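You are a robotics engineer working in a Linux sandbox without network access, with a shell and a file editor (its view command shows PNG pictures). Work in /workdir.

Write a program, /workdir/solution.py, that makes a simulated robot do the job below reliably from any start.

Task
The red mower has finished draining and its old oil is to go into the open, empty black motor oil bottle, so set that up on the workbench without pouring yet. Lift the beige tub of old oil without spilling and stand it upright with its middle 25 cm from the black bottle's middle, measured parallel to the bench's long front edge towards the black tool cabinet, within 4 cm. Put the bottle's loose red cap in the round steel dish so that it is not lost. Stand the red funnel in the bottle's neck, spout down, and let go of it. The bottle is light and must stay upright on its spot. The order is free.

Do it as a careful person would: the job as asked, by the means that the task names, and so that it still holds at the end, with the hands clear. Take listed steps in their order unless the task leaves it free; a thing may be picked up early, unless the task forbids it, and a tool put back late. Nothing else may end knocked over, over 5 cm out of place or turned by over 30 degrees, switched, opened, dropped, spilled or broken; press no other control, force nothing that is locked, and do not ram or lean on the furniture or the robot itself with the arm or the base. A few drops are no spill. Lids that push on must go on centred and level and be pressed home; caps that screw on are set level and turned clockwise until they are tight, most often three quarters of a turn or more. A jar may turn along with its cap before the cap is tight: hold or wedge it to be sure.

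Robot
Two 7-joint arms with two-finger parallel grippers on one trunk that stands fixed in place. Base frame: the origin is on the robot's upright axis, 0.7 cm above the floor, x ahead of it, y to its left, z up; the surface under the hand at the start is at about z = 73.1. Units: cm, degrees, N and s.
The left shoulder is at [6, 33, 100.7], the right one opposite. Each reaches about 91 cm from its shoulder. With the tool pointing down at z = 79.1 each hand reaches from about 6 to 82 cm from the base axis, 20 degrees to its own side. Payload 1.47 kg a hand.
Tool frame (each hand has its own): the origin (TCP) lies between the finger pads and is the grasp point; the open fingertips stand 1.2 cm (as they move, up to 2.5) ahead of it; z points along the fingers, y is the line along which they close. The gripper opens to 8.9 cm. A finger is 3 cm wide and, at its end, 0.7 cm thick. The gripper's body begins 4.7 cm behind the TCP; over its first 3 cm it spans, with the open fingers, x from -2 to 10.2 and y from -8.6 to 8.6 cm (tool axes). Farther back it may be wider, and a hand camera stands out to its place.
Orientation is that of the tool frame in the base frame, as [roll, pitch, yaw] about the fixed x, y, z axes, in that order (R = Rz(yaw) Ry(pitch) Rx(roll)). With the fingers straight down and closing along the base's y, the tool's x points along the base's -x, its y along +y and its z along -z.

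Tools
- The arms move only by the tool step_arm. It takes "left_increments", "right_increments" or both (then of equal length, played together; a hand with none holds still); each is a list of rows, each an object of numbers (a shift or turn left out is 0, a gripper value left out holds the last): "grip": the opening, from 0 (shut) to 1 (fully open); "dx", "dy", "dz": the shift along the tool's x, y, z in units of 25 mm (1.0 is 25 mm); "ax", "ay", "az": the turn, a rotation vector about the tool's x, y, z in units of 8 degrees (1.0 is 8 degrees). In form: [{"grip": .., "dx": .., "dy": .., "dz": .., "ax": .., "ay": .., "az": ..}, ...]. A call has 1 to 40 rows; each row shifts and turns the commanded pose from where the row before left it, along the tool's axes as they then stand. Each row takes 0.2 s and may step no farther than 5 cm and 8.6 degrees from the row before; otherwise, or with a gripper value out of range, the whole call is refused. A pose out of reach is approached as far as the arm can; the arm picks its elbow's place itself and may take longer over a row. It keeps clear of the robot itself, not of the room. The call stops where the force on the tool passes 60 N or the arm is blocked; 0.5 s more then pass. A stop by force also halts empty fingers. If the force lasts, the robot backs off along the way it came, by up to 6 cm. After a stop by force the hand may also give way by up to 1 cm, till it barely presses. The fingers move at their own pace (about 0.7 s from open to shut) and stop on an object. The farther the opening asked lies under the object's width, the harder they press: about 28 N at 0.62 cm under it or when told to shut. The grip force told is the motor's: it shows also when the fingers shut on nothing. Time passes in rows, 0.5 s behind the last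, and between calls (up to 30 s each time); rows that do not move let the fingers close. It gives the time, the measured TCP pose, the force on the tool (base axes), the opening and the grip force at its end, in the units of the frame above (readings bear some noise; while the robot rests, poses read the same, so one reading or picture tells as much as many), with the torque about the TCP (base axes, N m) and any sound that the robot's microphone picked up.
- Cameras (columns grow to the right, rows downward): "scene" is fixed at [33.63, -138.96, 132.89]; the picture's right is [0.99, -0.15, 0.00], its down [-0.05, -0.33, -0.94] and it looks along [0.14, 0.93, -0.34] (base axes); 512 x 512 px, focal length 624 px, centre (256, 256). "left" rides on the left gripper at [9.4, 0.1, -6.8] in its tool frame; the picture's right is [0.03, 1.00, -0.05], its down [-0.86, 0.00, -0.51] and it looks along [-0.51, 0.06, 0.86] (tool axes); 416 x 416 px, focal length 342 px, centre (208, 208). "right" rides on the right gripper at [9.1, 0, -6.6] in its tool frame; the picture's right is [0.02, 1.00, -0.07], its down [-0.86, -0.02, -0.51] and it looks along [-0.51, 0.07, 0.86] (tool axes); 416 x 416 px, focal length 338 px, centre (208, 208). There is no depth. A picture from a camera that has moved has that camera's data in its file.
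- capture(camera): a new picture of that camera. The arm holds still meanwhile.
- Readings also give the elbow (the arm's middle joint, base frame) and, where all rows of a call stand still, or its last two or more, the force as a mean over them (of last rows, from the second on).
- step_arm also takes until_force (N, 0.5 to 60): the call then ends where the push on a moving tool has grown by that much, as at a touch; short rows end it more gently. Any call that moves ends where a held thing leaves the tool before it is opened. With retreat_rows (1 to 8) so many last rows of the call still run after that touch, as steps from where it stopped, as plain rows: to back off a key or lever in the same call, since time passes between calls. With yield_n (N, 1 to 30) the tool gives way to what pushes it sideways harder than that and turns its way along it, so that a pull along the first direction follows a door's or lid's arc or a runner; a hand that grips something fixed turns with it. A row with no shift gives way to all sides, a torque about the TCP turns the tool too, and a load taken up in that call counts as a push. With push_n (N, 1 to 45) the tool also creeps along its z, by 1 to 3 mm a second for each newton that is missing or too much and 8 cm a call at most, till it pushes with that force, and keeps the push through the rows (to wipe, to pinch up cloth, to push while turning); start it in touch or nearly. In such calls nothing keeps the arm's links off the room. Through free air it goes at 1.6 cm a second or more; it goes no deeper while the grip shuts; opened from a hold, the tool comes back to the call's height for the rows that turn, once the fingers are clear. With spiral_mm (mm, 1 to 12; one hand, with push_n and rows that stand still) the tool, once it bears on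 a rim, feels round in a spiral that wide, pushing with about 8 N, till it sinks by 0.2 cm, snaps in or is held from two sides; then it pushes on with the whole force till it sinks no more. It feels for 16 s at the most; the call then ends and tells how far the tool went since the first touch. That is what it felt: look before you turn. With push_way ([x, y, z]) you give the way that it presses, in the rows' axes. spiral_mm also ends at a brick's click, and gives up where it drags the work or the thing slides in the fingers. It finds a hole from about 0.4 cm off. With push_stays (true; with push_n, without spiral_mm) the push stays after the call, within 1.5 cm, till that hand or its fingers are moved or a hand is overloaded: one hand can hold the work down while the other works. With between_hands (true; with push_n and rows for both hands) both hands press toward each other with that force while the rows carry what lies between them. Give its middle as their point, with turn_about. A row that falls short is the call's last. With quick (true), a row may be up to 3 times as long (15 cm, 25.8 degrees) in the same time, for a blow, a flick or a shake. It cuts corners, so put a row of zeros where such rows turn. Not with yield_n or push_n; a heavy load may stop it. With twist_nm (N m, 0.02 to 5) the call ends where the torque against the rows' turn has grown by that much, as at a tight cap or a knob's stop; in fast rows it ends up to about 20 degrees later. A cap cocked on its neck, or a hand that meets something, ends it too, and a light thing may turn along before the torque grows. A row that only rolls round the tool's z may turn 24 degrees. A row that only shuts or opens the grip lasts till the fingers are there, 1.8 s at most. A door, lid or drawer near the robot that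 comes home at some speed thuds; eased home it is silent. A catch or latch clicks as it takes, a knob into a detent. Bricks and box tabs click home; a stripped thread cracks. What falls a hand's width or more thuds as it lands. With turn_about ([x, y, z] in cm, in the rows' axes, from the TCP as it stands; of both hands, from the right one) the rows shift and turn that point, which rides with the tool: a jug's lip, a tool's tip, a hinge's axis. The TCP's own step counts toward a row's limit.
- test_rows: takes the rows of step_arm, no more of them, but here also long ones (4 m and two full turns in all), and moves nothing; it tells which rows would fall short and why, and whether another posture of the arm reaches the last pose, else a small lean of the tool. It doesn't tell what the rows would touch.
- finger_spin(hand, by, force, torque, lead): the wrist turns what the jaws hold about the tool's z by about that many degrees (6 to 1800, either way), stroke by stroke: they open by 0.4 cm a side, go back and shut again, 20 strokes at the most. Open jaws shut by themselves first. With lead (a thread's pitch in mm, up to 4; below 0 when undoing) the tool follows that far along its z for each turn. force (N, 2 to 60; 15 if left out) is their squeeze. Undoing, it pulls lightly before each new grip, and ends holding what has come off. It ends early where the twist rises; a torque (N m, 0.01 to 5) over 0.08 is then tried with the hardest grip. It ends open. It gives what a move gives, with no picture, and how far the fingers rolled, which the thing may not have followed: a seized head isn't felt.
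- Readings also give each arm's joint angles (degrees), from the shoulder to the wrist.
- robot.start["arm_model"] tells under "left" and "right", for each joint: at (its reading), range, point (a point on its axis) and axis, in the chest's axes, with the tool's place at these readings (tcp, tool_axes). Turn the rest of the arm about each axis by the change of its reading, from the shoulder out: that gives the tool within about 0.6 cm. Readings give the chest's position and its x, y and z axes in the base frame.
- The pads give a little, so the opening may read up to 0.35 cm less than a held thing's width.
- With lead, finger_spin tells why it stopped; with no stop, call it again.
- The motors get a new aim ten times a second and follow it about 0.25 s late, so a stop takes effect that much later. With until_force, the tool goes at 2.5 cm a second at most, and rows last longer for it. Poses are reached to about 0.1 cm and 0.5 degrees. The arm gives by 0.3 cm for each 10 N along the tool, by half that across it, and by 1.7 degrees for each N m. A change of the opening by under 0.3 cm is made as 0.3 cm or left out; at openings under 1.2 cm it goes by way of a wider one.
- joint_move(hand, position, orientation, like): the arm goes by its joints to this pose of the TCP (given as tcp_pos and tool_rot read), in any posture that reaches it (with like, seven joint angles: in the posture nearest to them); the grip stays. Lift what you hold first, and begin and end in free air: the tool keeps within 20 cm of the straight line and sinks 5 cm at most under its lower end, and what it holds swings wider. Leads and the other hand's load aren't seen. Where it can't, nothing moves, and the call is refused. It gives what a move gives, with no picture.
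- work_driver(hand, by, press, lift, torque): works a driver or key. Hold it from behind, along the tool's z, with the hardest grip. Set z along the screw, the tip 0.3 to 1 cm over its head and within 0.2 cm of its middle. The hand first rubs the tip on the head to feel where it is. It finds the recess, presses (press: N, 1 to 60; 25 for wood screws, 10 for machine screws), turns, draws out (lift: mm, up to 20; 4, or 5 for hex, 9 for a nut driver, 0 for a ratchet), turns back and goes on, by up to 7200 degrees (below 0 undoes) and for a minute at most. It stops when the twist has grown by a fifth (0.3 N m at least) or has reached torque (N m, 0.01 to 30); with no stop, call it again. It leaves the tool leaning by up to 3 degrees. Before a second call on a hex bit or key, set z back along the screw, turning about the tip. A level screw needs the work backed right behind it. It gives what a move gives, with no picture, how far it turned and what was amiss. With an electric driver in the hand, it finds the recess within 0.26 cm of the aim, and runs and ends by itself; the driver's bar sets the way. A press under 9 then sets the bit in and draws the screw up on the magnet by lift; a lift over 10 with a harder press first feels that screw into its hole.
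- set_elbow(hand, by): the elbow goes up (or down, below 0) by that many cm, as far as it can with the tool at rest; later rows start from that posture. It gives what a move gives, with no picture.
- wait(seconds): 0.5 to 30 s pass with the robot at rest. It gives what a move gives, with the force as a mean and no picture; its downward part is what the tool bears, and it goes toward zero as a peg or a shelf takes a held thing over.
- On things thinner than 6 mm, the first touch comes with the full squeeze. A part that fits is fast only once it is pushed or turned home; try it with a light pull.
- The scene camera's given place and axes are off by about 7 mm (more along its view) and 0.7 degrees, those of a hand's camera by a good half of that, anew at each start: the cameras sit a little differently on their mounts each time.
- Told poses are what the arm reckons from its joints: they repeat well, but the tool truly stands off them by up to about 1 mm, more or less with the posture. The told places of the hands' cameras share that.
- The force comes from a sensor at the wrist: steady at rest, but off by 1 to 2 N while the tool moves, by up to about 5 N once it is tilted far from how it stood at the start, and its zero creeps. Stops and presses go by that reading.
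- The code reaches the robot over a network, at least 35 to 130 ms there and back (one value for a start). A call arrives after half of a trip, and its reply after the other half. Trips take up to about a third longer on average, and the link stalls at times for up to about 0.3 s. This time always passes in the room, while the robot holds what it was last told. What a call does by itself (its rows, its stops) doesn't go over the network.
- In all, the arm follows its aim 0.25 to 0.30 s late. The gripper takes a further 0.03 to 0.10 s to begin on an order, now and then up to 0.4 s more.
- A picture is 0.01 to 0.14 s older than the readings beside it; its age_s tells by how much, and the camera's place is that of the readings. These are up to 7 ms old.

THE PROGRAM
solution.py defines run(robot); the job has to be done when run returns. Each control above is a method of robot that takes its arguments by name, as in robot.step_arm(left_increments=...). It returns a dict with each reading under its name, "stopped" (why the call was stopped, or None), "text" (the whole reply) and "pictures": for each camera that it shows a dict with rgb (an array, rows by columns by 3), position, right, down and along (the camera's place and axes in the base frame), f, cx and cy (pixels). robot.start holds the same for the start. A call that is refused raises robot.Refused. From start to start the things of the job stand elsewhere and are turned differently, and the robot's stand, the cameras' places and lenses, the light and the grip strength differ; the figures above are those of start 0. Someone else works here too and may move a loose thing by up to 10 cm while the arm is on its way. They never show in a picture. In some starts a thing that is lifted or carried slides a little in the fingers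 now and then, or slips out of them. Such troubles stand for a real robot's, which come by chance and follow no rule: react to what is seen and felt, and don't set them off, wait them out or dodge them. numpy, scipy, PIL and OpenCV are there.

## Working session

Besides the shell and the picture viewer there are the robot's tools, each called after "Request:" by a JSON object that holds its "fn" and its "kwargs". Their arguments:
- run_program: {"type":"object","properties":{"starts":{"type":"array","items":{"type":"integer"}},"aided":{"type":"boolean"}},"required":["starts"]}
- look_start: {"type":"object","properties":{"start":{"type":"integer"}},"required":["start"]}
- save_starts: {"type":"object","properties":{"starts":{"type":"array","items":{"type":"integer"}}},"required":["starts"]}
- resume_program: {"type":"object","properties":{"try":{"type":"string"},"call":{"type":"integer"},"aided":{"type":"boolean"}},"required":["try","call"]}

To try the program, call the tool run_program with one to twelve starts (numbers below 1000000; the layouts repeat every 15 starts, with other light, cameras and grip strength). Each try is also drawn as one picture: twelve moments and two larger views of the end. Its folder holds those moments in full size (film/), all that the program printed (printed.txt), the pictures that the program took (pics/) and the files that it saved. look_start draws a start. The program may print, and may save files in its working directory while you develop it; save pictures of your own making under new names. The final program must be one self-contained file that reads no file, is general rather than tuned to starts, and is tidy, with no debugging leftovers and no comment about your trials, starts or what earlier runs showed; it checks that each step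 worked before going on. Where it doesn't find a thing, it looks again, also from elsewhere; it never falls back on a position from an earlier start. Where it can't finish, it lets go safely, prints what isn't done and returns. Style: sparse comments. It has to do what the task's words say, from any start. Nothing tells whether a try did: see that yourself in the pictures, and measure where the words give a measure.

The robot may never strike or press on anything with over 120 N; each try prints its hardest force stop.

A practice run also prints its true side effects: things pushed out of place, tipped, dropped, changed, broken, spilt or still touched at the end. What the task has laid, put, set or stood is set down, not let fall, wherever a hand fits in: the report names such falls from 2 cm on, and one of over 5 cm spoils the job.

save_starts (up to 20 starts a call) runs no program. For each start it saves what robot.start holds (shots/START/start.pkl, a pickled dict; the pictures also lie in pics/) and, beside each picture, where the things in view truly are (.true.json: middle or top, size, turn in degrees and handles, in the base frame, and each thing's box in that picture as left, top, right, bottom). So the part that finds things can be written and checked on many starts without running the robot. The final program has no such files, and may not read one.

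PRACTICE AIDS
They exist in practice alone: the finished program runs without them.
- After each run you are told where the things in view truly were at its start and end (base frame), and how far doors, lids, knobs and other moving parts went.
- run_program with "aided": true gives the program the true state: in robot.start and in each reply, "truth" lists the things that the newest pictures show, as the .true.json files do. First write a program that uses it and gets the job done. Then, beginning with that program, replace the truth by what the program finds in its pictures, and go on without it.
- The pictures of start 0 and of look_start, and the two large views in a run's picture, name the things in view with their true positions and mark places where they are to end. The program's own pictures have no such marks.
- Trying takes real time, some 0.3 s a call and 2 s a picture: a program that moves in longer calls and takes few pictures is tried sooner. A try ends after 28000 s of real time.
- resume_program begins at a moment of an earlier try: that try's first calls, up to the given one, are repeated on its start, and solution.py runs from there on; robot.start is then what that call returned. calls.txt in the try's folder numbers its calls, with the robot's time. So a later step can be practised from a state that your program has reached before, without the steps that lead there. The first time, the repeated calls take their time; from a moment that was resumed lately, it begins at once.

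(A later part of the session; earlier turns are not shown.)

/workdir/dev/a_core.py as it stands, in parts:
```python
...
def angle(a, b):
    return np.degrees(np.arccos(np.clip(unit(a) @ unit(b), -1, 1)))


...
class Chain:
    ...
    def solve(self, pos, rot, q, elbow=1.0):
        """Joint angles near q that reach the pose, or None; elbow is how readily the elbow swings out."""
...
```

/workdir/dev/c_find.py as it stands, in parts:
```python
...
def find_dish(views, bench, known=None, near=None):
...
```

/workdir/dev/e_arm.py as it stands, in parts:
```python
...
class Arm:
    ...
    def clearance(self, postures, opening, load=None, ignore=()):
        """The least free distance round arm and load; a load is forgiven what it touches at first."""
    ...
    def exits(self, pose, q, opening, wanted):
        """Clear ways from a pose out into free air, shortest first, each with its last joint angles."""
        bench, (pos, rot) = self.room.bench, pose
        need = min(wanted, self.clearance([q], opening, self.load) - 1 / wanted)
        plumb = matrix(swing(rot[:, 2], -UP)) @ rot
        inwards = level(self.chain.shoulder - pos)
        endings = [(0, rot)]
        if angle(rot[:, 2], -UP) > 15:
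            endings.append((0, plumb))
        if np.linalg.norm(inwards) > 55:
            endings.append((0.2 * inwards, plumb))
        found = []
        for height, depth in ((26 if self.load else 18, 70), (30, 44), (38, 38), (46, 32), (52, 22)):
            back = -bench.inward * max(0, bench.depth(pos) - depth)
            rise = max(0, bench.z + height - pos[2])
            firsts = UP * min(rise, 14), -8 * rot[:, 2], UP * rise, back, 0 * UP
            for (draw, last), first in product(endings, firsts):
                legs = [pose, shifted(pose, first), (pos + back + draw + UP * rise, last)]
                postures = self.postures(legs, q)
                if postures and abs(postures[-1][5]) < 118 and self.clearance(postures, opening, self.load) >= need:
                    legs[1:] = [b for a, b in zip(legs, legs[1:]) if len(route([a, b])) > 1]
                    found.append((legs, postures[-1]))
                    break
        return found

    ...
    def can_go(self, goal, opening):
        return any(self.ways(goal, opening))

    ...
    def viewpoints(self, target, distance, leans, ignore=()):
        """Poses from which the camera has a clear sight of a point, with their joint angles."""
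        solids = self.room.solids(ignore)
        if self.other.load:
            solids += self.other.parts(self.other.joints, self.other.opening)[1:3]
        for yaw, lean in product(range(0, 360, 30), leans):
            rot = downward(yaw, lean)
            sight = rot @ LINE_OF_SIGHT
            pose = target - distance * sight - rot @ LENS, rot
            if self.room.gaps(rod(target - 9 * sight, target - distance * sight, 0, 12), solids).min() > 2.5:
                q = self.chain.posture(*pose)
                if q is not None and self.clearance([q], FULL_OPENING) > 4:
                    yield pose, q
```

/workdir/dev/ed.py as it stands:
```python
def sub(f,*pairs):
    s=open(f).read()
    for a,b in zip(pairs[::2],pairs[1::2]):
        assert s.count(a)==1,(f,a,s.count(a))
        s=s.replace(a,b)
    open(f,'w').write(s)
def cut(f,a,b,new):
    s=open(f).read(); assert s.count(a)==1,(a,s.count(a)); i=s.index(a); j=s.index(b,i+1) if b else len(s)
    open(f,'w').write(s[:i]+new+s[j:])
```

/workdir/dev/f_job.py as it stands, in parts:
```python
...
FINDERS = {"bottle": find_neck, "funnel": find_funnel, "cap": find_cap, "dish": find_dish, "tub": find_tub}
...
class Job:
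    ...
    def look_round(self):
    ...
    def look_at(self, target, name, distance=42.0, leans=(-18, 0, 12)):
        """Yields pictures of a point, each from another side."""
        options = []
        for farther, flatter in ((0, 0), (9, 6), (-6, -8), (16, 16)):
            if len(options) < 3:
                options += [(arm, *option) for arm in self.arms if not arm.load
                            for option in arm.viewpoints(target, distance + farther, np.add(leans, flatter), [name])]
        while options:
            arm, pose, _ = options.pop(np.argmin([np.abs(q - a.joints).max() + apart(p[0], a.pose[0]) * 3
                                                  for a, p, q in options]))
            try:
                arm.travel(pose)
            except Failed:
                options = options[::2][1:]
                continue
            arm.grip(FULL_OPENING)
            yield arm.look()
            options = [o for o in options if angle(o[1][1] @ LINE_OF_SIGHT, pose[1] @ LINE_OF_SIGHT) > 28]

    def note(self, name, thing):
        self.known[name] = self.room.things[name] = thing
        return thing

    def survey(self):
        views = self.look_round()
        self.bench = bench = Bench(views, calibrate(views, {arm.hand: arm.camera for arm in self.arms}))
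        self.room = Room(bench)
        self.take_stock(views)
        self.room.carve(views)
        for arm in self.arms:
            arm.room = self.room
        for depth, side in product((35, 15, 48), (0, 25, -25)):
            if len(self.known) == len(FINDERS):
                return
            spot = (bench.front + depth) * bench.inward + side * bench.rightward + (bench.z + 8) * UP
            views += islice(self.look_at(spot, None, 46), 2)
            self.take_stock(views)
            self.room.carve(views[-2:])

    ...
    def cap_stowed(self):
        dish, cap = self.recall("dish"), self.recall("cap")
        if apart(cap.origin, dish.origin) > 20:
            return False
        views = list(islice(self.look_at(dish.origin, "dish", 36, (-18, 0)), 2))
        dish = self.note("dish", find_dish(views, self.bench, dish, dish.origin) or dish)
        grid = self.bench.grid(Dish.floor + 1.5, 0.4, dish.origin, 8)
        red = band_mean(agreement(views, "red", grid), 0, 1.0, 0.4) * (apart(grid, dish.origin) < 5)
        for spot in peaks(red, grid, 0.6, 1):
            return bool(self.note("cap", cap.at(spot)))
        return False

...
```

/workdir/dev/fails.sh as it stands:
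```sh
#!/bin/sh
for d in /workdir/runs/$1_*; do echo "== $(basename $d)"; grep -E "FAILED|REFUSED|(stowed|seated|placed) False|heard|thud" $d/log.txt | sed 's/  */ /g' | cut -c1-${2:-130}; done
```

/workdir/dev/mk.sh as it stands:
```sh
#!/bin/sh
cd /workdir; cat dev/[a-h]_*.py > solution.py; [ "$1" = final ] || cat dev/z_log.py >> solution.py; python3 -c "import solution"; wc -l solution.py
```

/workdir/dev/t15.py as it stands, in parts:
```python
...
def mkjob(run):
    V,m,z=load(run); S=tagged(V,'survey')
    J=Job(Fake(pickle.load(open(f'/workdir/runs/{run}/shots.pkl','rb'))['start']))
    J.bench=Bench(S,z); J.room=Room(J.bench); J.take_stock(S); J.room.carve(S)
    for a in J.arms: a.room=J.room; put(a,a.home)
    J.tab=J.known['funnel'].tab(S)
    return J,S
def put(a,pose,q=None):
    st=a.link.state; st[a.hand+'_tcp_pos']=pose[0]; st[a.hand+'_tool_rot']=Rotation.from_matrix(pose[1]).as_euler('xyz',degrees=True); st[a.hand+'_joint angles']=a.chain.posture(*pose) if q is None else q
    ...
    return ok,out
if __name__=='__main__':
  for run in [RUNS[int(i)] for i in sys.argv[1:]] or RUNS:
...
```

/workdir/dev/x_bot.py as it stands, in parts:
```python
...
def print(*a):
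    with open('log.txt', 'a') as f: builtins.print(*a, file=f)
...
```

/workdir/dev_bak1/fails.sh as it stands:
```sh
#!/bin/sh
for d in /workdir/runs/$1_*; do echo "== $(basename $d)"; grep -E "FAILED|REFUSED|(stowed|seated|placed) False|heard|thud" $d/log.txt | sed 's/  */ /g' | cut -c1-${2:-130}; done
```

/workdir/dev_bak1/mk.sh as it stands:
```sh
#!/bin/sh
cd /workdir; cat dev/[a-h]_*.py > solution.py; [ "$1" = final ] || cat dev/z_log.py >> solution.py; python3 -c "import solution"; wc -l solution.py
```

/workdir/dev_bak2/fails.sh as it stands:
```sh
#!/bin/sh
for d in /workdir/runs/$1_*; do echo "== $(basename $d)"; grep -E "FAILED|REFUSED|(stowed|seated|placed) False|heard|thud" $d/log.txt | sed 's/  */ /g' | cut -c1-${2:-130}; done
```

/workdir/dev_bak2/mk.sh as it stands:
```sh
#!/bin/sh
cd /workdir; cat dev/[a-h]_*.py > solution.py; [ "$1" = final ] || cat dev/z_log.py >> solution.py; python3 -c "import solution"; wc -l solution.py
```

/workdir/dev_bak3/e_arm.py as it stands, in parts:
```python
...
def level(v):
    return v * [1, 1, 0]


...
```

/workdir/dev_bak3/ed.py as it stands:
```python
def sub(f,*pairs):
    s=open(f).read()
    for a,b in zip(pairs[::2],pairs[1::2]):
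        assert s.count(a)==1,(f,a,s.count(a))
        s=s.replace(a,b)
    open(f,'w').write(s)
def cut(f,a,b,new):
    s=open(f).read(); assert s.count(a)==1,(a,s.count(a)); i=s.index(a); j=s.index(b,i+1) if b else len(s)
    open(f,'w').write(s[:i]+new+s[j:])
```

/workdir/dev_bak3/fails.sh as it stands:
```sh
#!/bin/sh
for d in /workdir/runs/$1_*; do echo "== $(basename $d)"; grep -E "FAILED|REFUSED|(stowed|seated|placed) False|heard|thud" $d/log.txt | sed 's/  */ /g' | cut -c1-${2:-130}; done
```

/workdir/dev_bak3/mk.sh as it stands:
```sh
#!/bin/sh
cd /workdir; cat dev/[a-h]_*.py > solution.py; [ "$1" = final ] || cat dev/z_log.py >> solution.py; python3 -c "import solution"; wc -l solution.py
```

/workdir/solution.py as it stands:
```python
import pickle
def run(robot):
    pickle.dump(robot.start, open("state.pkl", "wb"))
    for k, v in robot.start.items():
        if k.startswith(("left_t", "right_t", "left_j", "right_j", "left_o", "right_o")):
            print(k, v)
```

```bash
cd /workdir/dev; cat > t40.py <<'E'
import re,os,collections
C=collections.defaultdict(list)
for run in sorted(os.listdir('../runs')):
    f=f'../runs/{run}/log.txt'
    if run<'020' or not os.path.exists(f): continue
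    st={}
    for l in open(f):
        ind=len(l[10:])-len(l[10:].lstrip())
        k=re.search(r'> (\w+)( \w+)?',l)
        if k: st={i:v for i,v in st.items() if i<ind}; st[ind]=k[1]+(k[2] or '')
        k=re.search(r' q \[(.*?)\]',l)
        if k:
            q=list(map(int,k[1].split(','))); t=[v for i,v in sorted(st.items()) if i<ind]
            if q[3]<40: C[t[-1] if t else ''].append((q[3],run[9:]))
for k,v in C.items(): print(k,len(v),sorted(set(v))[:10])
E
python3 t40.py
```

```text
locate bottle 32 [(29, '204'), (30, '119'), (31, '113'), (31, '149'), (31, '167'), (32, '122'), (32, '137'), (33, '136'), (33, '137'), (33, '167')]
line_up left 1 [(34, '107')]
locate tub 18 [(26, '122'), (27, '135'), (28, '150'), (29, '114'), (29, '123'), (30, '204'), (31, '118'), (31, '129'), (32, '134'), (32, '144')]
pick tub 24 [(27, '135'), (28, '150'), (29, '114'), (30, '144'), (30, '164'), (31, '115'), (31, '129'), (31, '130'), (32, '130'), (33, '204')]
line_up right 3 [(29, '118'), (32, '131'), (38, '126')]
release right 3 [(32, '151'), (34, '121'), (34, '136')]
locate funnel 4 [(30, '140'), (34, '155'), (36, '125'), (38, '137')]
funnel_seated 2 [(33, '133'), (34, '148')]
pick funnel 1 [(39, '141')]
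 1 [(38, '137')]
locate dish 1 [(33, '204')]
```

```bash
cd /workdir/dev; cat > /tmp/e.py <<'E'
from ed import *
sub('e_arm.py','''                if q is not None and self.clearance([q], FULL_OPENING) > 4:
''','''                if q is not None and q[3] > 42 and self.clearance([q], FULL_OPENING) > 4:
''')
sub('f_job.py','''            views = self.look_round()
            found = FINDERS[name](views, self.bench, known)
''','''            views = self.look_round()
            found = views and FINDERS[name](views, self.bench, known)
''','''        dish = self.note("dish", find_dish(views, self.bench, dish, dish.origin) or dish)
''','''        dish = self.note("dish", views and find_dish(views, self.bench, dish, dish.origin) or dish)
''')
E
PYTHONPATH=. python3 /tmp/e.py
cat > t41.py <<'E'
from t15 import *
from multiprocessing import Pool
def one(run):
    J,S=mkjob(run); rng=np.random.default_rng(1); out=[]; n=0; cnt=[]
    K=J.known
    for nm,t,dist,leans in [(k,K[k].middle,42,(-18,0,12)) for k in K]+[('bottle',K['bottle'].origin+2*UP,32,(18,32)),('dish',K['dish'].origin,36,(-18,0)),('funnel',K['bottle'].origin+4*UP,36,(10,25))]:
        opts=[]
        for farther, flatter in ((0, 0), (9, 6), (-6, -8), (16, 16)):
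            if len(opts)<3: opts+=[(a,*o) for a in J.arms for o in a.viewpoints(t,dist+farther,np.add(leans,flatter),[nm])]
        cnt.append(len(opts))
        for i in rng.permutation(len(opts))[:8]:
            a,pose,q=opts[i]
            q2=a.chain.solve(*pose,q+rng.normal(0,1,7)*[8,2,14,3,8,3,3])
            if q2 is None: continue
            put(a,pose,q2); n+=1
            if not a.can_go(a.home,8.9): out.append((nm,a.hand,pose[0],q2,a.clearance([q2],8.9)))
            put(a,a.home)
    return run,n,cnt,out
if __name__=='__main__':
    with Pool(2) as p:
        for run,n,cnt,out in p.map(one,RUNS):
            print(run,n,cnt)
            for o in out: print('   ',*o)
E
time python3 t41.py
```

```text
008_start0 62 [25, 32, 57, 47, 6, 24, 37, 20]
008_start1 61 [27, 31, 55, 34, 5, 23, 26, 21]
008_start2 53 [6, 47, 59, 30, 3, 11, 19, 4]
008_start3 55 [5, 32, 60, 43, 7, 7, 34, 4]
008_start4 60 [32, 49, 54, 29, 4, 27, 21, 22]
008_start5 62 [21, 36, 52, 33, 6, 24, 21, 18]
008_start6 57 [4, 31, 53, 31, 5, 14, 21, 11]
008_start7 58 [4, 51, 56, 31, 6, 16, 18, 12]
009_start8 63 [19, 38, 54, 27, 7, 20, 18, 16]
009_start9 62 [13, 30, 54, 57, 6, 18, 41, 13]
009_start10 59 [10, 25, 52, 19, 3, 16, 18, 15]
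    bottle right [ 41.07  -1.3  126.02] [  38.12   17.15    6.41   43.58   -2.17  119.35 -136.8 ] 9.049817924296939
009_start11 60 [8, 54, 57, 32, 4, 16, 22, 14]
009_start12 61 [28, 55, 47, 28, 5, 25, 20, 22]
009_start13 55 [3, 44, 51, 30, 4, 14, 21, 9]
009_start14 56 [5, 30, 50, 31, 3, 15, 21, 11]
real	0m59.286s
user	1m51.213s
sys	0m0.992s
```

```bash
cd /workdir/dev; cat > /tmp/e.py <<'E'
from ed import *
sub('e_arm.py','''        inwards = level(self.chain.shoulder - pos)
        endings = [(0, rot)]
        if angle(rot[:, 2], -UP) > 15:
            endings.append((0, plumb))
        if np.linalg.norm(inwards) > 55:
            endings.append((0.2 * inwards, plumb))
''','''        endings = (0, rot), (0, plumb), (0.2 * level(self.chain.shoulder - pos), plumb)
''')
sub('f_job.py','if len(options) < 3:','if len(options) < 5:')
E
PYTHONPATH=. python3 /tmp/e.py; sed -i 's/\[:8\]/[:16]/' t41.py; time python3 t41.py; time python3 t15.py
```

```text
008_start0 118 [25, 32, 57, 47, 6, 24, 37, 20]
008_start1 117 [27, 31, 55, 34, 5, 23, 26, 21]
008_start2 88 [6, 47, 59, 30, 3, 11, 19, 4]
008_start3 87 [5, 32, 60, 43, 7, 7, 34, 4]
008_start4 116 [32, 49, 54, 29, 4, 27, 21, 22]
008_start5 118 [21, 36, 52, 33, 6, 24, 21, 18]
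008_start6 98 [4, 31, 53, 31, 5, 14, 21, 11]
008_start7 102 [4, 51, 56, 31, 6, 16, 18, 12]
009_start8 119 [19, 38, 54, 27, 7, 20, 18, 16]
009_start9 112 [13, 30, 54, 57, 6, 18, 41, 13]
009_start10 108 [10, 25, 52, 19, 3, 16, 18, 15]
009_start11 106 [8, 54, 57, 32, 4, 16, 22, 14]
009_start12 117 [28, 55, 47, 28, 5, 25, 20, 22]
009_start13 94 [3, 44, 51, 30, 4, 14, 21, 9]
009_start14 98 [5, 30, 50, 31, 3, 15, 21, 11]
0 | l yaw-80 lean0 0.1s h6 | r yaw-79 lean52 1.5s to [12  7] hd -125 | r yaw144 lean31 0.4s neck m5.0 0.1s | r yaw109 lean0 0.2s legs1 h3.5 m4.2
1 | r yaw-59 lean0 0.6s h6 | r yaw-59 lean51 5.7s to [15 10] hd -60 | r yaw-150 lean31 0.3s neck m5.0 0.2s | r yaw-50 lean0 0.2s legs1 h3.5 m3.3
2 | l yaw-80 lean0 0.3s h6 | r yaw160 lean51 1.0s to [21  8] hd 114 | r yaw-154 lean31 0.3s neck m5.0 0.4s | r yaw-50 lean0 0.2s legs1 h3.5 m3.9
3 | l yaw-120 lean0 0.3s h6 | r yaw120 lean52 0.5s to [  4 -13] hd 119 | r yaw-149 lean31 0.3s neck m5.0 0.1s | r yaw-50 lean0 0.3s legs1 h3.5 m2.0
4 | l yaw-80 lean0 0.2s h6 | r yaw140 lean52 0.3s to [ 18 -16] hd 139 | r yaw-129 lean31 0.4s neck m5.0 0.1s | r yaw-69 lean0 0.2s legs1 h3.5 m3.9
5 | l yaw-80 lean0 0.2s h6 | r yaw79 lean52 0.5s to [  0 -15] hd 125 | r yaw-144 lean31 0.3s neck m5.0 0.2s | r yaw130 lean0 0.2s legs1 h3.5 m5.2
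6 | l yaw140 lean19 1.0s h6 | r yaw160 lean51 0.7s to [4 2] hd 114 | r yaw-154 lean31 0.3s neck m5.0 0.3s | r yaw-30 lean0 0.4s legs1 h3.5 m3.2
7 | l yaw-59 lean0 0.2s h6 | r yaw99 lean52 0.7s to [19 -1] hd 100 | r yaw-169 lean31 0.3s neck m5.0 0.4s | r yaw-50 lean0 0.2s legs1 h3.5 m3.4
8 | l yaw-80 lean19 0.8s h6 | r yaw119 lean52 1.1s to [16 -6] hd 120 | r yaw-149 lean31 0.3s neck m5.0 0.2s | r yaw130 lean0 0.1s legs1 h3.5 m5.6
9 | l yaw-80 lean0 0.2s h6 | l yaw-120 lean51 4.9s to [20 13] hd 150 | r yaw-119 lean31 0.4s neck m5.0 0.3s | r yaw-50 lean0 0.2s legs1 h3.5 m3.8
10 | l yaw-59 lean0 0.5s h6 | r yaw-100 lean51 1.2s to [-4 -7] hd -99 | r yaw169 lean31 0.4s neck m5.0 0.2s | r yaw-50 lean11 1.0s legs2 h3.5 m3.4
11 | l yaw-80 lean0 0.2s h6 | r yaw160 lean52 0.3s to [10 -8] hd 159 | r yaw-109 lean31 0.4s neck m5.0 0.1s | r yaw-50 lean0 0.2s legs1 h3.5 m3.5
12 | l yaw19 lean19 1.2s h6 | r yaw140 lean51 0.4s to [19 -9] hd 139 | r yaw-129 lean31 0.4s neck m5.0 0.2s | r yaw109 lean0 1.5s legs2 h3.5 m2.2
13 | l yaw-59 lean0 0.2s h6 | l yaw-139 lean51 1.4s to [22  3] hd 174 | r yaw-94 lean31 0.6s neck m5.0 0.2s | r yaw109 lean0 0.5s legs1 h3.5 m5.9
14 | l yaw-59 lean0 0.1s h6 | r yaw-60 lean51 0.7s to [ 4 10] hd -104 | r yaw164 lean31 0.3s neck m5.0 0.1s | r yaw89 lean24 1.9s legs1 h3.5 m7.0
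real	1m26.153s
user	2m45.660s
sys	0m0.975s

real	1m24.046s
user	1m22.969s
sys	0m1.751s
```

```bash
cd /workdir; cp -r dev dev_bak4; sh dev/mk.sh
```

```text
1796 solution.py
```

Request:
{"fn": "run_program", "kwargs": {"starts": [204,210,212,213,214,215,216,217,218,219,220,221], "aided": true}}

```text
start 204: the program ran to its end; ended at 250 s after 144 calls; force stops 0; side effects: none; picture: runs/035_start204/film.png
truly, at the start (base frame, cm): funnel middle [27.2, -34.8, 80.4], turned -79.0 degrees; motor oil bottle middle [54.2, 9.2, 85.2], turned -89.0 degrees; jack stand middle [83.7, 24.4, 86.2], turned -109.0 degrees; lid middle [28.3, 14.0, 75.3], turned -87.0 degrees; steel parts dish middle [36.9, 2.9, 76.3], turned 25.0 degrees; plastic tub middle [69.3, -8.5, 78.8], turned -104.0 degrees; workbench top top [54.6, -21.9, 74.3], turned -89.0 degrees; lid middle [40.8, -49.5, 91.1], turned 131.0 degrees
truly, at the end (base frame, cm): funnel middle [54.7, 8.4, 96.4], turned -63.0 degrees; motor oil bottle middle [54.2, 9.2, 85.2], turned -89.0 degrees; jack stand middle [83.7, 24.4, 86.2], turned -109.0 degrees; lid middle [37.1, 2.8, 76.7], turned -87.0 degrees; steel parts dish middle [36.9, 2.9, 76.3], turned 25.0 degrees; plastic tub middle [54.2, -15.1, 78.8], turned -102.0 degrees; workbench top top [54.6, -21.9, 74.3], turned -89.0 degrees; lid middle [40.8, -49.5, 91.1], turned 131.0 degrees; lid middle [49.7, 32.4, 89.2], turned -96.0 degrees; spray can middle [40.8, -49.5, 83.0], turned 131.0 degrees; red mower rear right wheel middle [83.1, 30.8, 115.9], turned to 0.0 degrees (shut 0.0, open 360.0)
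truly, parts that move: red mower rear right wheel turns from 0 (shut) to 360 (open) degrees: 0 at the start, 0 to 0 on the way, 0 at the end; red mower front right wheel turns from 0 (shut) to 360 (open) degrees: 0 at the start, 0 to 0 on the way, 0 at the end; jack stand post slides from 0 (shut) to 129 (open) mm: 25.4 at the start, 25.4 to 25.4 on the way, 25.4 at the end; jack stand release lever turns from 0 (shut) to 48 (open) degrees: -0 at the start, -0 to -0 on the way, -0 at the end; red mower crankshaft hub turns from 0 (shut) to 360 (open) degrees: -0 at the start, -0 to -0 on the way, -0 at the end

start 210: the program ran to its end; ended at 251 s after 145 calls; force stops 0; side effects: none; picture: runs/035_start210/film.png
truly, at the start (base frame, cm): funnel middle [39.3, -40.2, 79.2], turned -25.0 degrees; motor oil bottle middle [47.8, -8.6, 84.0], turned -96.0 degrees; jack stand middle [90.0, 3.4, 85.0], turned -116.0 degrees; lid middle [33.5, 2.7, 74.2], turned -97.0 degrees; steel parts dish middle [37.7, 17.9, 75.2], turned 158.0 degrees; plastic tub middle [71.4, -25.9, 77.5], turned -112.0 degrees; workbench top top [55.2, -38.5, 73.1], turned -96.0 degrees
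truly, at the end (base frame, cm): funnel middle [48.8, -8.7, 95.2], turned -5.0 degrees; motor oil bottle middle [47.8, -8.6, 84.0], turned -95.0 degrees; jack stand middle [90.0, 3.4, 85.0], turned -116.0 degrees; lid middle [38.0, 17.7, 75.6], turned -97.0 degrees; steel parts dish middle [37.7, 17.9, 75.2], turned 158.0 degrees; plastic tub middle [44.9, -33.8, 77.5], turned -111.0 degrees; workbench top top [55.2, -38.5, 73.1], turned -96.0 degrees
truly, parts that move: red mower rear right wheel turns from 0 (shut) to 360 (open) degrees: -0 at the start, -0 to -0 on the way, -0 at the end; red mower front right wheel turns from 0 (shut) to 360 (open) degrees: -0 at the start, -0 to -0 on the way, -0 at the end; jack stand release lever turns from 0 (shut) to 48 (open) degrees: -0 at the start, -0 to -0 on the way, -0 at the end; jack stand post slides from 0 (shut) to 128 (open) mm: 25.3 at the start, 25.3 to 25.3 on the way, 25.3 at the end; red mower crankshaft hub turns from 0 (shut) to 360 (open) degrees: 0 at the start, 0 to 0 on the way, 0 at the end

start 212: the program ran to its end; ended at 262 s after 146 calls; force stops 0; side effects: none; picture: runs/035_start212/film.png
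truly, at the start (base frame, cm): funnel middle [28.9, -18.9, 84.4], turned 90.0 degrees; motor oil bottle middle [65.8, 1.9, 89.5], turned -92.0 degrees; jack stand middle [91.4, 16.9, 90.6], turned -112.0 degrees; lid middle [31.4, 10.0, 79.1], turned -90.0 degrees; steel parts dish middle [39.6, 33.4, 80.2], turned -166.0 degrees; plastic tub middle [73.2, -16.2, 82.7], turned -104.0 degrees; workbench top top [57.7, -29.8, 78.0], turned -92.0 degrees
truly, at the end (base frame, cm): funnel middle [66.8, 2.0, 101.4], turned 7.0 degrees; motor oil bottle middle [65.8, 1.9, 89.5], turned -92.0 degrees; jack stand middle [91.4, 16.9, 90.6], turned -112.0 degrees; lid middle [39.7, 33.2, 80.6], turned -90.0 degrees; steel parts dish middle [39.6, 33.4, 80.2], turned -166.0 degrees; plastic tub middle [64.7, -23.3, 82.7], turned -104.0 degrees; workbench top top [57.7, -29.8, 78.0], turned -92.0 degrees; paint can middle [62.2, 35.1, 86.4], turned -68.0 degrees
truly, parts that move: red mower rear right wheel turns from 0 (shut) to 360 (open) degrees: -0 at the start, -0 to -0 on the way, -0 at the end; jack stand post slides from 0 (shut) to 136 (open) mm: 26.7 at the start, 26.7 to 26.7 on the way, 26.7 at the end; jack stand release lever turns from 0 (shut) to 48 (open) degrees: -0 at the start, -0 to -0 on the way, -0 at the end; red mower front right wheel turns from 0 (shut) to 360 (open) degrees: -0 at the start, -0 to -0 on the way, -0 at the end; red mower crankshaft hub turns from 0 (shut) to 360 (open) degrees: -0 at the start, -0 to -0 on the way, -0 at the end

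start 213: the program ran to its end; ended at 268 s after 149 calls; force stops 0; side effects: none; picture: runs/035_start213/film.png
truly, at the start (base frame, cm): funnel middle [45.2, -22.8, 84.7], turned -176.0 degrees; motor oil bottle middle [71.2, -3.6, 89.7], turned -94.0 degrees; jack stand middle [90.6, 12.4, 90.8], turned -114.0 degrees; lid middle [30.6, 8.8, 79.5], turned -96.0 degrees; steel parts dish middle [37.3, 20.8, 80.5], turned 104.0 degrees; plastic tub middle [71.8, -19.9, 82.9], turned -106.0 degrees; workbench top top [56.0, -33.0, 78.3], turned -94.0 degrees; lid middle [56.3, -9.3, 93.9], turned -6.0 degrees
truly, at the end (base frame, cm): funnel middle [71.7, -4.3, 101.3], turned -64.0 degrees; motor oil bottle middle [71.3, -3.5, 89.7], turned -94.0 degrees; jack stand middle [90.6, 12.4, 90.8], turned -114.0 degrees; lid middle [37.8, 20.7, 80.9], turned -96.0 degrees; steel parts dish middle [37.3, 20.8, 80.5], turned 104.0 degrees; plastic tub middle [69.8, -28.7, 82.9], turned -106.0 degrees; workbench top top [56.0, -33.0, 78.3], turned -94.0 degrees
truly, parts that move: red mower rear right wheel turns from 0 (shut) to 360 (open) degrees: -0 at the start, -0 to -0 on the way, -0 at the end; red mower front right wheel turns from 0 (shut) to 360 (open) degrees: -0 at the start, -0 to -0 on the way, -0 at the end; jack stand release lever turns from 0 (shut) to 48 (open) degrees: -0 at the start, -0 to -0 on the way, -0 at the end; jack stand post slides from 0 (shut) to 134 (open) mm: 26.5 at the start, 26.5 to 26.5 on the way, 26.5 at the end; red mower oil drain boss slides from 0 (shut) to 0 (open) mm: 0 at the start, 0 to 0 on the way, 0 at the end; red mower crankshaft hub turns from 0 (shut) to 360 (open) degrees: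 -0 at the start, -0 to -0 on the way, -0 at the end

start 214: the program ran to its end; ended at 235 s after 144 calls; force stops 0; side effects: none; picture: runs/035_start214/film.png
truly, at the start (base frame, cm): funnel middle [34.4, -17.5, 79.8], turned -167.0 degrees; motor oil bottle middle [42.6, -2.0, 84.6], turned -89.0 degrees; jack stand middle [85.5, 15.7, 85.6], turned -109.0 degrees; lid middle [28.8, 7.4, 74.7], turned -86.0 degrees; steel parts dish middle [51.9, 30.8, 75.7], turned -135.0 degrees; plastic tub middle [71.2, -16.5, 77.9], turned -107.0 degrees; workbench top top [55.7, -30.3, 73.7], turned -89.0 degrees; lid middle [62.2, -0.3, 90.5], turned 9.0 degrees; spray can middle [62.2, -0.3, 82.4], turned 9.0 degrees; paint can middle [35.1, -48.6, 81.4], turned -137.0 degrees
truly, at the end (base frame, cm): funnel middle [42.7, -3.3, 95.8], turned -89.0 degrees; motor oil bottle middle [42.7, -2.4, 84.6], turned -89.0 degrees; jack stand middle [85.5, 15.7, 85.6], turned -109.0 degrees; lid middle [51.9, 30.6, 76.1], turned -86.0 degrees; steel parts dish middle [51.9, 30.8, 75.7], turned -135.0 degrees; plastic tub middle [42.6, -27.2, 77.9], turned -107.0 degrees; workbench top top [55.7, -30.3, 73.7], turned -89.0 degrees; paint can middle [35.1, -48.6, 81.4], turned -137.0 degrees
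truly, parts that move: red mower rear right wheel turns from 0 (shut) to 360 (open) degrees: -0 at the start, -0 to -0 on the way, -0 at the end; jack stand post slides from 0 (shut) to 129 (open) mm: 25.4 at the start, 25.4 to 25.4 on the way, 25.4 at the end; jack stand release lever turns from 0 (shut) to 48 (open) degrees: -0 at the start, -0 to -0 on the way, -0 at the end; red mower front right wheel turns from 0 (shut) to 360 (open) degrees: -0 at the start, -0 to -0 on the way, -0 at the end; red mower trailing shield turns from 0 (shut) to 80 (open) degrees: -0 at the start, -0 to -0 on the way, -0 at the end; red mower crankshaft hub turns from 0 (shut) to 360 (open) degrees: 0 at the start, 0 to 0 on the way, 0 at the end

start 215: the program ran to its end; ended at 280 s after 168 calls; force stops 0; side effects: none; picture: runs/035_start215/film.png
truly, at the start (base frame, cm): funnel middle [52.2, -11.2, 81.1], turned 135.0 degrees; motor oil bottle middle [45.7, 6.0, 85.9], turned -87.0 degrees; jack stand middle [85.3, 23.5, 87.0], turned -107.0 degrees; lid middle [30.1, 12.1, 76.1], turned -85.0 degrees; steel parts dish middle [41.1, 44.7, 77.1], turned -165.0 degrees; plastic tub middle [70.8, -10.6, 79.4], turned -101.0 degrees; workbench top top [57.6, -23.8, 75.0], turned -87.0 degrees
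truly, at the end (base frame, cm): funnel middle [45.8, 5.1, 97.2], turned -88.0 degrees; motor oil bottle middle [45.8, 6.1, 85.9], turned -88.0 degrees; jack stand middle [85.3, 23.5, 87.0], turned -107.0 degrees; lid middle [41.5, 44.4, 77.5], turned 151.0 degrees; steel parts dish middle [41.1, 44.7, 77.1], turned -165.0 degrees; plastic tub middle [46.7, -18.8, 79.4], turned -100.0 degrees; workbench top top [57.6, -23.8, 75.0], turned -87.0 degrees
truly, parts that move: red mower rear right wheel turns from 0 (shut) to 360 (open) degrees: -0 at the start, -0 to -0 on the way, -0 at the end; jack stand post slides from 0 (shut) to 129 (open) mm: 25.4 at the start, 25.4 to 25.4 on the way, 25.4 at the end; jack stand release lever turns from 0 (shut) to 48 (open) degrees: -0 at the start, -0 to -0 on the way, -0 at the end; red mower front right wheel turns from 0 (shut) to 360 (open) degrees: -0 at the start, -0 to -0 on the way, -0 at the end; red mower oil drain boss slides from 0 (shut) to 0 (open) mm: 0 at the start, 0 to 0 on the way, 0 at the end; red mower crankshaft hub turns from 0 (shut) to 360 (open) degrees: 0 at the start, 0 to 0 on the way, 0 at the end

start 216: the program ran to its end; ended at 235 s after 143 calls; force stops 0; side effects: none; picture: runs/035_start216/film.png
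truly, at the start (base frame, cm): funnel middle [48.8, -27.8, 84.1], turned 84.0 degrees; motor oil bottle middle [56.2, 8.7, 89.1], turned -84.0 degrees; jack stand middle [86.4, 27.9, 90.2], turned -104.0 degrees; lid middle [28.5, 13.9, 78.8], turned -87.0 degrees; steel parts dish middle [29.6, 34.3, 79.8], turned -47.0 degrees; plastic tub middle [72.3, -7.8, 82.1], turned -93.0 degrees; workbench top top [59.9, -23.0, 77.7], turned -84.0 degrees
truly, at the end (base frame, cm): funnel middle [57.1, 9.3, 100.9], turned 35.0 degrees; motor oil bottle middle [56.2, 8.7, 89.1], turned -84.0 degrees; jack stand middle [86.4, 27.9, 90.2], turned -104.0 degrees; lid middle [29.9, 34.3, 80.2], turned -89.0 degrees; steel parts dish middle [29.6, 34.3, 79.8], turned -47.0 degrees; plastic tub middle [59.0, -16.0, 82.1], turned -94.0 degrees; workbench top top [59.9, -23.0, 77.7], turned -84.0 degrees; kitchen roll middle [52.1, 39.8, 89.4], turned 5.0 degrees; red mower rear right wheel middle [85.2, 34.6, 121.4], turned to -0.0 degrees (shut 0.0, open 360.0)
truly, parts that move: red mower rear right wheel turns from 0 (shut) to 360 (open) degrees: -0 at the start, -0 to -0 on the way, -0 at the end; jack stand post slides from 0 (shut) to 135 (open) mm: 26.6 at the start, 26.6 to 26.6 on the way, 26.6 at the end; jack stand release lever turns from 0 (shut) to 48 (open) degrees: -0 at the start, -0 to -0 on the way, -0 at the end; red mower front right wheel turns from 0 (shut) to 360 (open) degrees: -0 at the start, -0 to -0 on the way, -0 at the end; red mower crankshaft hub turns from 0 (shut) to 360 (open) degrees: -0 at the start, -0 to -0 on the way, -0 at the end

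start 217: the program ran to its end; ended at 254 s after 146 calls; force stops 0; side effects: none; picture: runs/035_start217/film.png
truly, at the start (base frame, cm): funnel middle [29.7, -17.1, 79.4], turned 158.0 degrees; motor oil bottle middle [61.9, 2.0, 84.2], turned -94.0 degrees; jack stand middle [89.9, 16.4, 85.3], turned -114.0 degrees; lid middle [32.5, 11.6, 74.4], turned -99.0 degrees; steel parts dish middle [48.2, 36.2, 75.4], turned -134.0 degrees; plastic tub middle [71.8, -14.5, 77.6], turned -106.0 degrees; workbench top top [56.7, -27.0, 73.3], turned -94.0 degrees
truly, at the end (base frame, cm): funnel middle [62.3, 1.1, 95.4], turned -66.0 degrees; motor oil bottle middle [61.9, 2.0, 84.2], turned -94.0 degrees; jack stand middle [89.9, 16.4, 85.3], turned -114.0 degrees; lid middle [48.3, 36.2, 75.8], turned -98.0 degrees; steel parts dish middle [48.2, 36.2, 75.4], turned -134.0 degrees; plastic tub middle [60.4, -23.1, 77.6], turned -105.0 degrees; workbench top top [56.7, -27.0, 73.3], turned -94.0 degrees
truly, parts that move: red mower rear right wheel turns from 0 (shut) to 360 (open) degrees: -0 at the start, -0 to -0 on the way, -0 at the end; red mower front right wheel turns from 0 (shut) to 360 (open) degrees: -0 at the start, -0 to -0 on the way, -0 at the end; jack stand release lever turns from 0 (shut) to 48 (open) degrees: -0 at the start, -0 to -0 on the way, -0 at the end; jack stand post slides from 0 (shut) to 129 (open) mm: 25.3 at the start, 25.3 to 25.3 on the way, 25.3 at the end; red mower crankshaft hub turns from 0 (shut) to 360 (open) degrees: -0 at the start, -0 to -0 on the way, -0 at the end

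start 218: the program ran to its end; ended at 292 s after 174 calls; force stops 0; side effects: none; picture: runs/035_start218/film.png
truly, at the start (base frame, cm): funnel middle [39.1, -26.6, 80.6], turned 157.0 degrees; motor oil bottle middle [49.0, 1.3, 85.4], turned -88.0 degrees; jack stand middle [86.7, 17.9, 86.4], turned -108.0 degrees; lid middle [31.1, 7.6, 75.6], turned -94.0 degrees; steel parts dish middle [32.3, 37.6, 76.5], turned -161.0 degrees; plastic tub middle [71.0, -15.9, 78.8], turned -97.0 degrees; workbench top top [57.6, -28.5, 74.5], turned -88.0 degrees
truly, at the end (base frame, cm): funnel middle [49.0, 2.4, 96.6], turned 91.0 degrees; motor oil bottle middle [49.0, 1.4, 85.4], turned -88.0 degrees; jack stand middle [86.7, 17.9, 86.4], turned -108.0 degrees; lid middle [32.5, 37.6, 76.9], turned -93.0 degrees; steel parts dish middle [32.3, 37.6, 76.5], turned -161.0 degrees; plastic tub middle [49.6, -23.8, 78.8], turned -95.0 degrees; workbench top top [57.6, -28.5, 74.5], turned -88.0 degrees
truly, parts that move: red mower rear right wheel turns from 0 (shut) to 360 (open) degrees: -0 at the start, -0 to -0 on the way, -0 at the end; jack stand post slides from 0 (shut) to 129 (open) mm: 25.4 at the start, 25.4 to 25.4 on the way, 25.4 at the end; jack stand release lever turns from 0 (shut) to 48 (open) degrees: -0 at the start, -0 to -0 on the way, -0 at the end; red mower front right wheel turns from 0 (shut) to 360 (open) degrees: -0 at the start, -0 to -0 on the way, -0 at the end; red mower primer bulb slides from 0 (shut) to 7 (open) mm: -0 at the start, -0 to -0 on the way, -0 at the end

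start 219: the program ran to its end; ended at 257 s after 145 calls; force stops 0; side effects: none; picture: runs/035_start219/film.png
truly, at the start (base frame, cm): funnel middle [27.2, -34.8, 80.4], turned -79.0 degrees; motor oil bottle middle [54.2, 9.2, 85.2], turned -89.0 degrees; jack stand middle [83.7, 24.4, 86.2], turned -109.0 degrees; lid middle [28.3, 14.0, 75.3], turned -87.0 degrees; steel parts dish middle [36.9, 2.9, 76.3], turned 25.0 degrees; plastic tub middle [69.3, -8.5, 78.8], turned -104.0 degrees; workbench top top [54.6, -21.9, 74.3], turned -89.0 degrees; lid middle [49.7, 32.4, 89.2], turned -96.0 degrees; lid middle [40.8, -49.5, 91.1], turned 131.0 degrees
truly, at the end (base frame, cm): funnel middle [54.5, 8.2, 96.5], turned -75.0 degrees; motor oil bottle middle [54.2, 9.1, 85.2], turned -88.0 degrees; jack stand middle [83.7, 24.4, 86.2], turned -109.0 degrees; lid middle [37.3, 2.6, 76.7], turned -86.0 degrees; steel parts dish middle [36.9, 2.9, 76.3], turned 25.0 degrees; plastic tub middle [55.0, -15.7, 78.8], turned -104.0 degrees; workbench top top [54.6, -21.9, 74.3], turned -89.0 degrees; lid middle [40.8, -49.5, 91.1], turned 131.0 degrees; lid middle [49.7, 32.4, 89.2], turned -96.0 degrees; spray can middle [40.8, -49.5, 83.0], turned 131.0 degrees; red mower rear right wheel middle [83.1, 30.8, 115.9], turned to 0.0 degrees (shut 0.0, open 360.0)
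truly, parts that move: red mower rear right wheel turns from 0 (shut) to 360 (open) degrees: 0 at the start, 0 to 0 on the way, 0 at the end; red mower front right wheel turns from 0 (shut) to 360 (open) degrees: 0 at the start, 0 to 0 on the way, 0 at the end; jack stand post slides from 0 (shut) to 129 (open) mm: 25.4 at the start, 25.4 to 25.4 on the way, 25.4 at the end; jack stand release lever turns from 0 (shut) to 48 (open) degrees: -0 at the start, -0 to -0 on the way, -0 at the end; red mower crankshaft hub turns from 0 (shut) to 360 (open) degrees: -0 at the start, -0 to -0 on the way, -0 at the end

start 220: the program ran to its end; ended at 266 s after 149 calls; force stops 0; side effects: none; picture: runs/035_start220/film.png
truly, at the start (base frame, cm): funnel middle [61.1, -26.7, 81.9], turned -55.0 degrees; motor oil bottle middle [53.2, -1.3, 86.8], turned -84.0 degrees; jack stand middle [96.2, 18.7, 87.9], turned -104.0 degrees; lid middle [40.2, 4.7, 76.7], turned -84.0 degrees; steel parts dish middle [63.9, 26.6, 77.7], turned 129.0 degrees; plastic tub middle [83.9, -16.7, 80.2], turned -101.0 degrees; workbench top top [70.1, -30.9, 75.6], turned -84.0 degrees
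truly, at the end (base frame, cm): funnel middle [53.0, -0.4, 98.3], turned 104.0 degrees; motor oil bottle middle [53.2, -1.3, 86.8], turned -84.0 degrees; jack stand middle [96.2, 18.7, 87.9], turned -104.0 degrees; lid middle [64.3, 26.2, 78.1], turned -84.0 degrees; steel parts dish middle [63.9, 26.6, 77.7], turned 129.0 degrees; plastic tub middle [55.6, -26.6, 80.2], turned -104.0 degrees; workbench top top [70.1, -30.9, 75.6], turned -84.0 degrees
truly, parts that move: red mower rear right wheel turns from 0 (shut) to 360 (open) degrees: -0 at the start, -0 to -0 on the way, -0 at the end; jack stand release lever turns from 0 (shut) to 48 (open) degrees: -0 at the start, -0 to -0 on the way, -0 at the end; jack stand post slides from 0 (shut) to 132 (open) mm: 26 at the start, 26 to 26 on the way, 26 at the end; red mower front right wheel turns from 0 (shut) to 360 (open) degrees: -0 at the start, -0 to -0 on the way, -0 at the end; red mower crankshaft hub turns from 0 (shut) to 360 (open) degrees: 0 at the start, 0 to 0 on the way, 0 at the end

start 221: the program ran to its end; ended at 950 s after 569 calls; force stops 0; side effects: funnel is still touched; picture: runs/035_start221/film.png
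truly, at the start (base frame, cm): funnel middle [37.4, -8.7, 81.5], turned 92.0 degrees; motor oil bottle middle [55.4, 1.8, 86.4], turned -89.0 degrees; jack stand middle [86.0, 20.2, 87.5], turned -109.0 degrees; lid middle [28.5, 10.1, 76.3], turned -90.0 degrees; steel parts dish middle [45.3, 35.2, 77.3], turned -171.0 degrees; plastic tub middle [71.4, -13.2, 79.8], turned -95.0 degrees; workbench top top [56.2, -27.3, 75.2], turned -89.0 degrees
truly, at the end (base frame, cm): funnel middle [20.6, -17.0, 78.2], turned 23.0 degrees; motor oil bottle middle [55.4, 1.8, 86.4], turned -89.0 degrees; jack stand middle [86.0, 20.2, 87.5], turned -109.0 degrees; lid middle [45.7, 35.2, 77.7], turned -90.0 degrees; steel parts dish middle [45.3, 35.2, 77.3], turned -171.0 degrees; plastic tub middle [55.8, -23.3, 79.8], turned -97.0 degrees; workbench top top [56.2, -27.3, 75.2], turned -89.0 degrees; paint can middle [42.1, -44.4, 83.1], turned 170.0 degrees; lid middle [65.4, 34.8, 90.5], turned -125.0 degrees
truly, parts that move: red mower rear right wheel turns from 0 (shut) to 360 (open) degrees: -0 at the start, -0 to -0 on the way, -0 at the end; jack stand post slides from 0 (shut) to 132 (open) mm: 26 at the start, 26 to 26 on the way, 26 at the end; jack stand release lever turns from 0 (shut) to 48 (open) degrees: -0 at the start, -0 to -0 on the way, -0 at the end; red mower front right wheel turns from 0 (shut) to 360 (open) degrees: -0 at the start, -0 to -0 on the way, -0 at the end; red mower crankshaft hub turns from 0 (shut) to 360 (open) degrees: 0 at the start, 0 to 0 on the way, 0 at the end
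Not done: the funnel does not stand in the bottle: the funnel was not found
```

```bash
cd /workdir; sh dev/fails.sh 035; cat runs/035_*/printed.txt
```

```text
== 035_start204
== 035_start210
== 035_start212
== 035_start213
== 035_start214
== 035_start215
 44 67.0 FAILED stow_cap it slipped out of the fingers
 46 69.9 < cap_stowed False 0.0s 
== 035_start216
== 035_start217
== 035_start218
 77 129.5 FAILED seat_funnel it slipped out of the fingers
 79 132.1 < funnel_seated False 0.0s 
== 035_start219
== 035_start220
== 035_start221
 94 157.1 FAILED seat_funnel it slipped out of the fingers
 96 159.9 < funnel_seated False 0.0s 
113 190.0 FAILED pick the right arm fell short (out of reach)
113 190.0 < funnel_seated False 0.0s 
158 265.5 FAILED locate the funnel was not found
158 265.5 < funnel_seated False 0.0s 
200 332.4 FAILED locate the funnel was not found
200 332.4 < funnel_seated False 0.0s 
242 404.6 FAILED locate the funnel was not found
242 404.6 < funnel_seated False 0.0s 
284 474.1 FAILED locate the funnel was not found
284 474.1 < funnel_seated False 0.0s 
310 527.1 < funnel_seated False 0.0s 
354 601.0 FAILED locate the funnel was not found
354 601.0 < funnel_seated False 0.0s 
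396 667.9 FAILED locate the funnel was not found
396 667.9 < funnel_seated False 0.0s 
438 736.4 FAILED locate the funnel was not found
438 736.4 < funnel_seated False 0.0s 
480 808.4 FAILED locate the funnel was not found
480 808.4 < funnel_seated False 0.0s 
522 877.3 FAILED locate the funnel was not found
522 877.3 < funnel_seated False 0.0s 
564 941.0 FAILED locate the funnel was not found
564 941.0 < funnel_seated False 0.0s 
Not done: the funnel does not stand in the bottle: the funnel was not found
```

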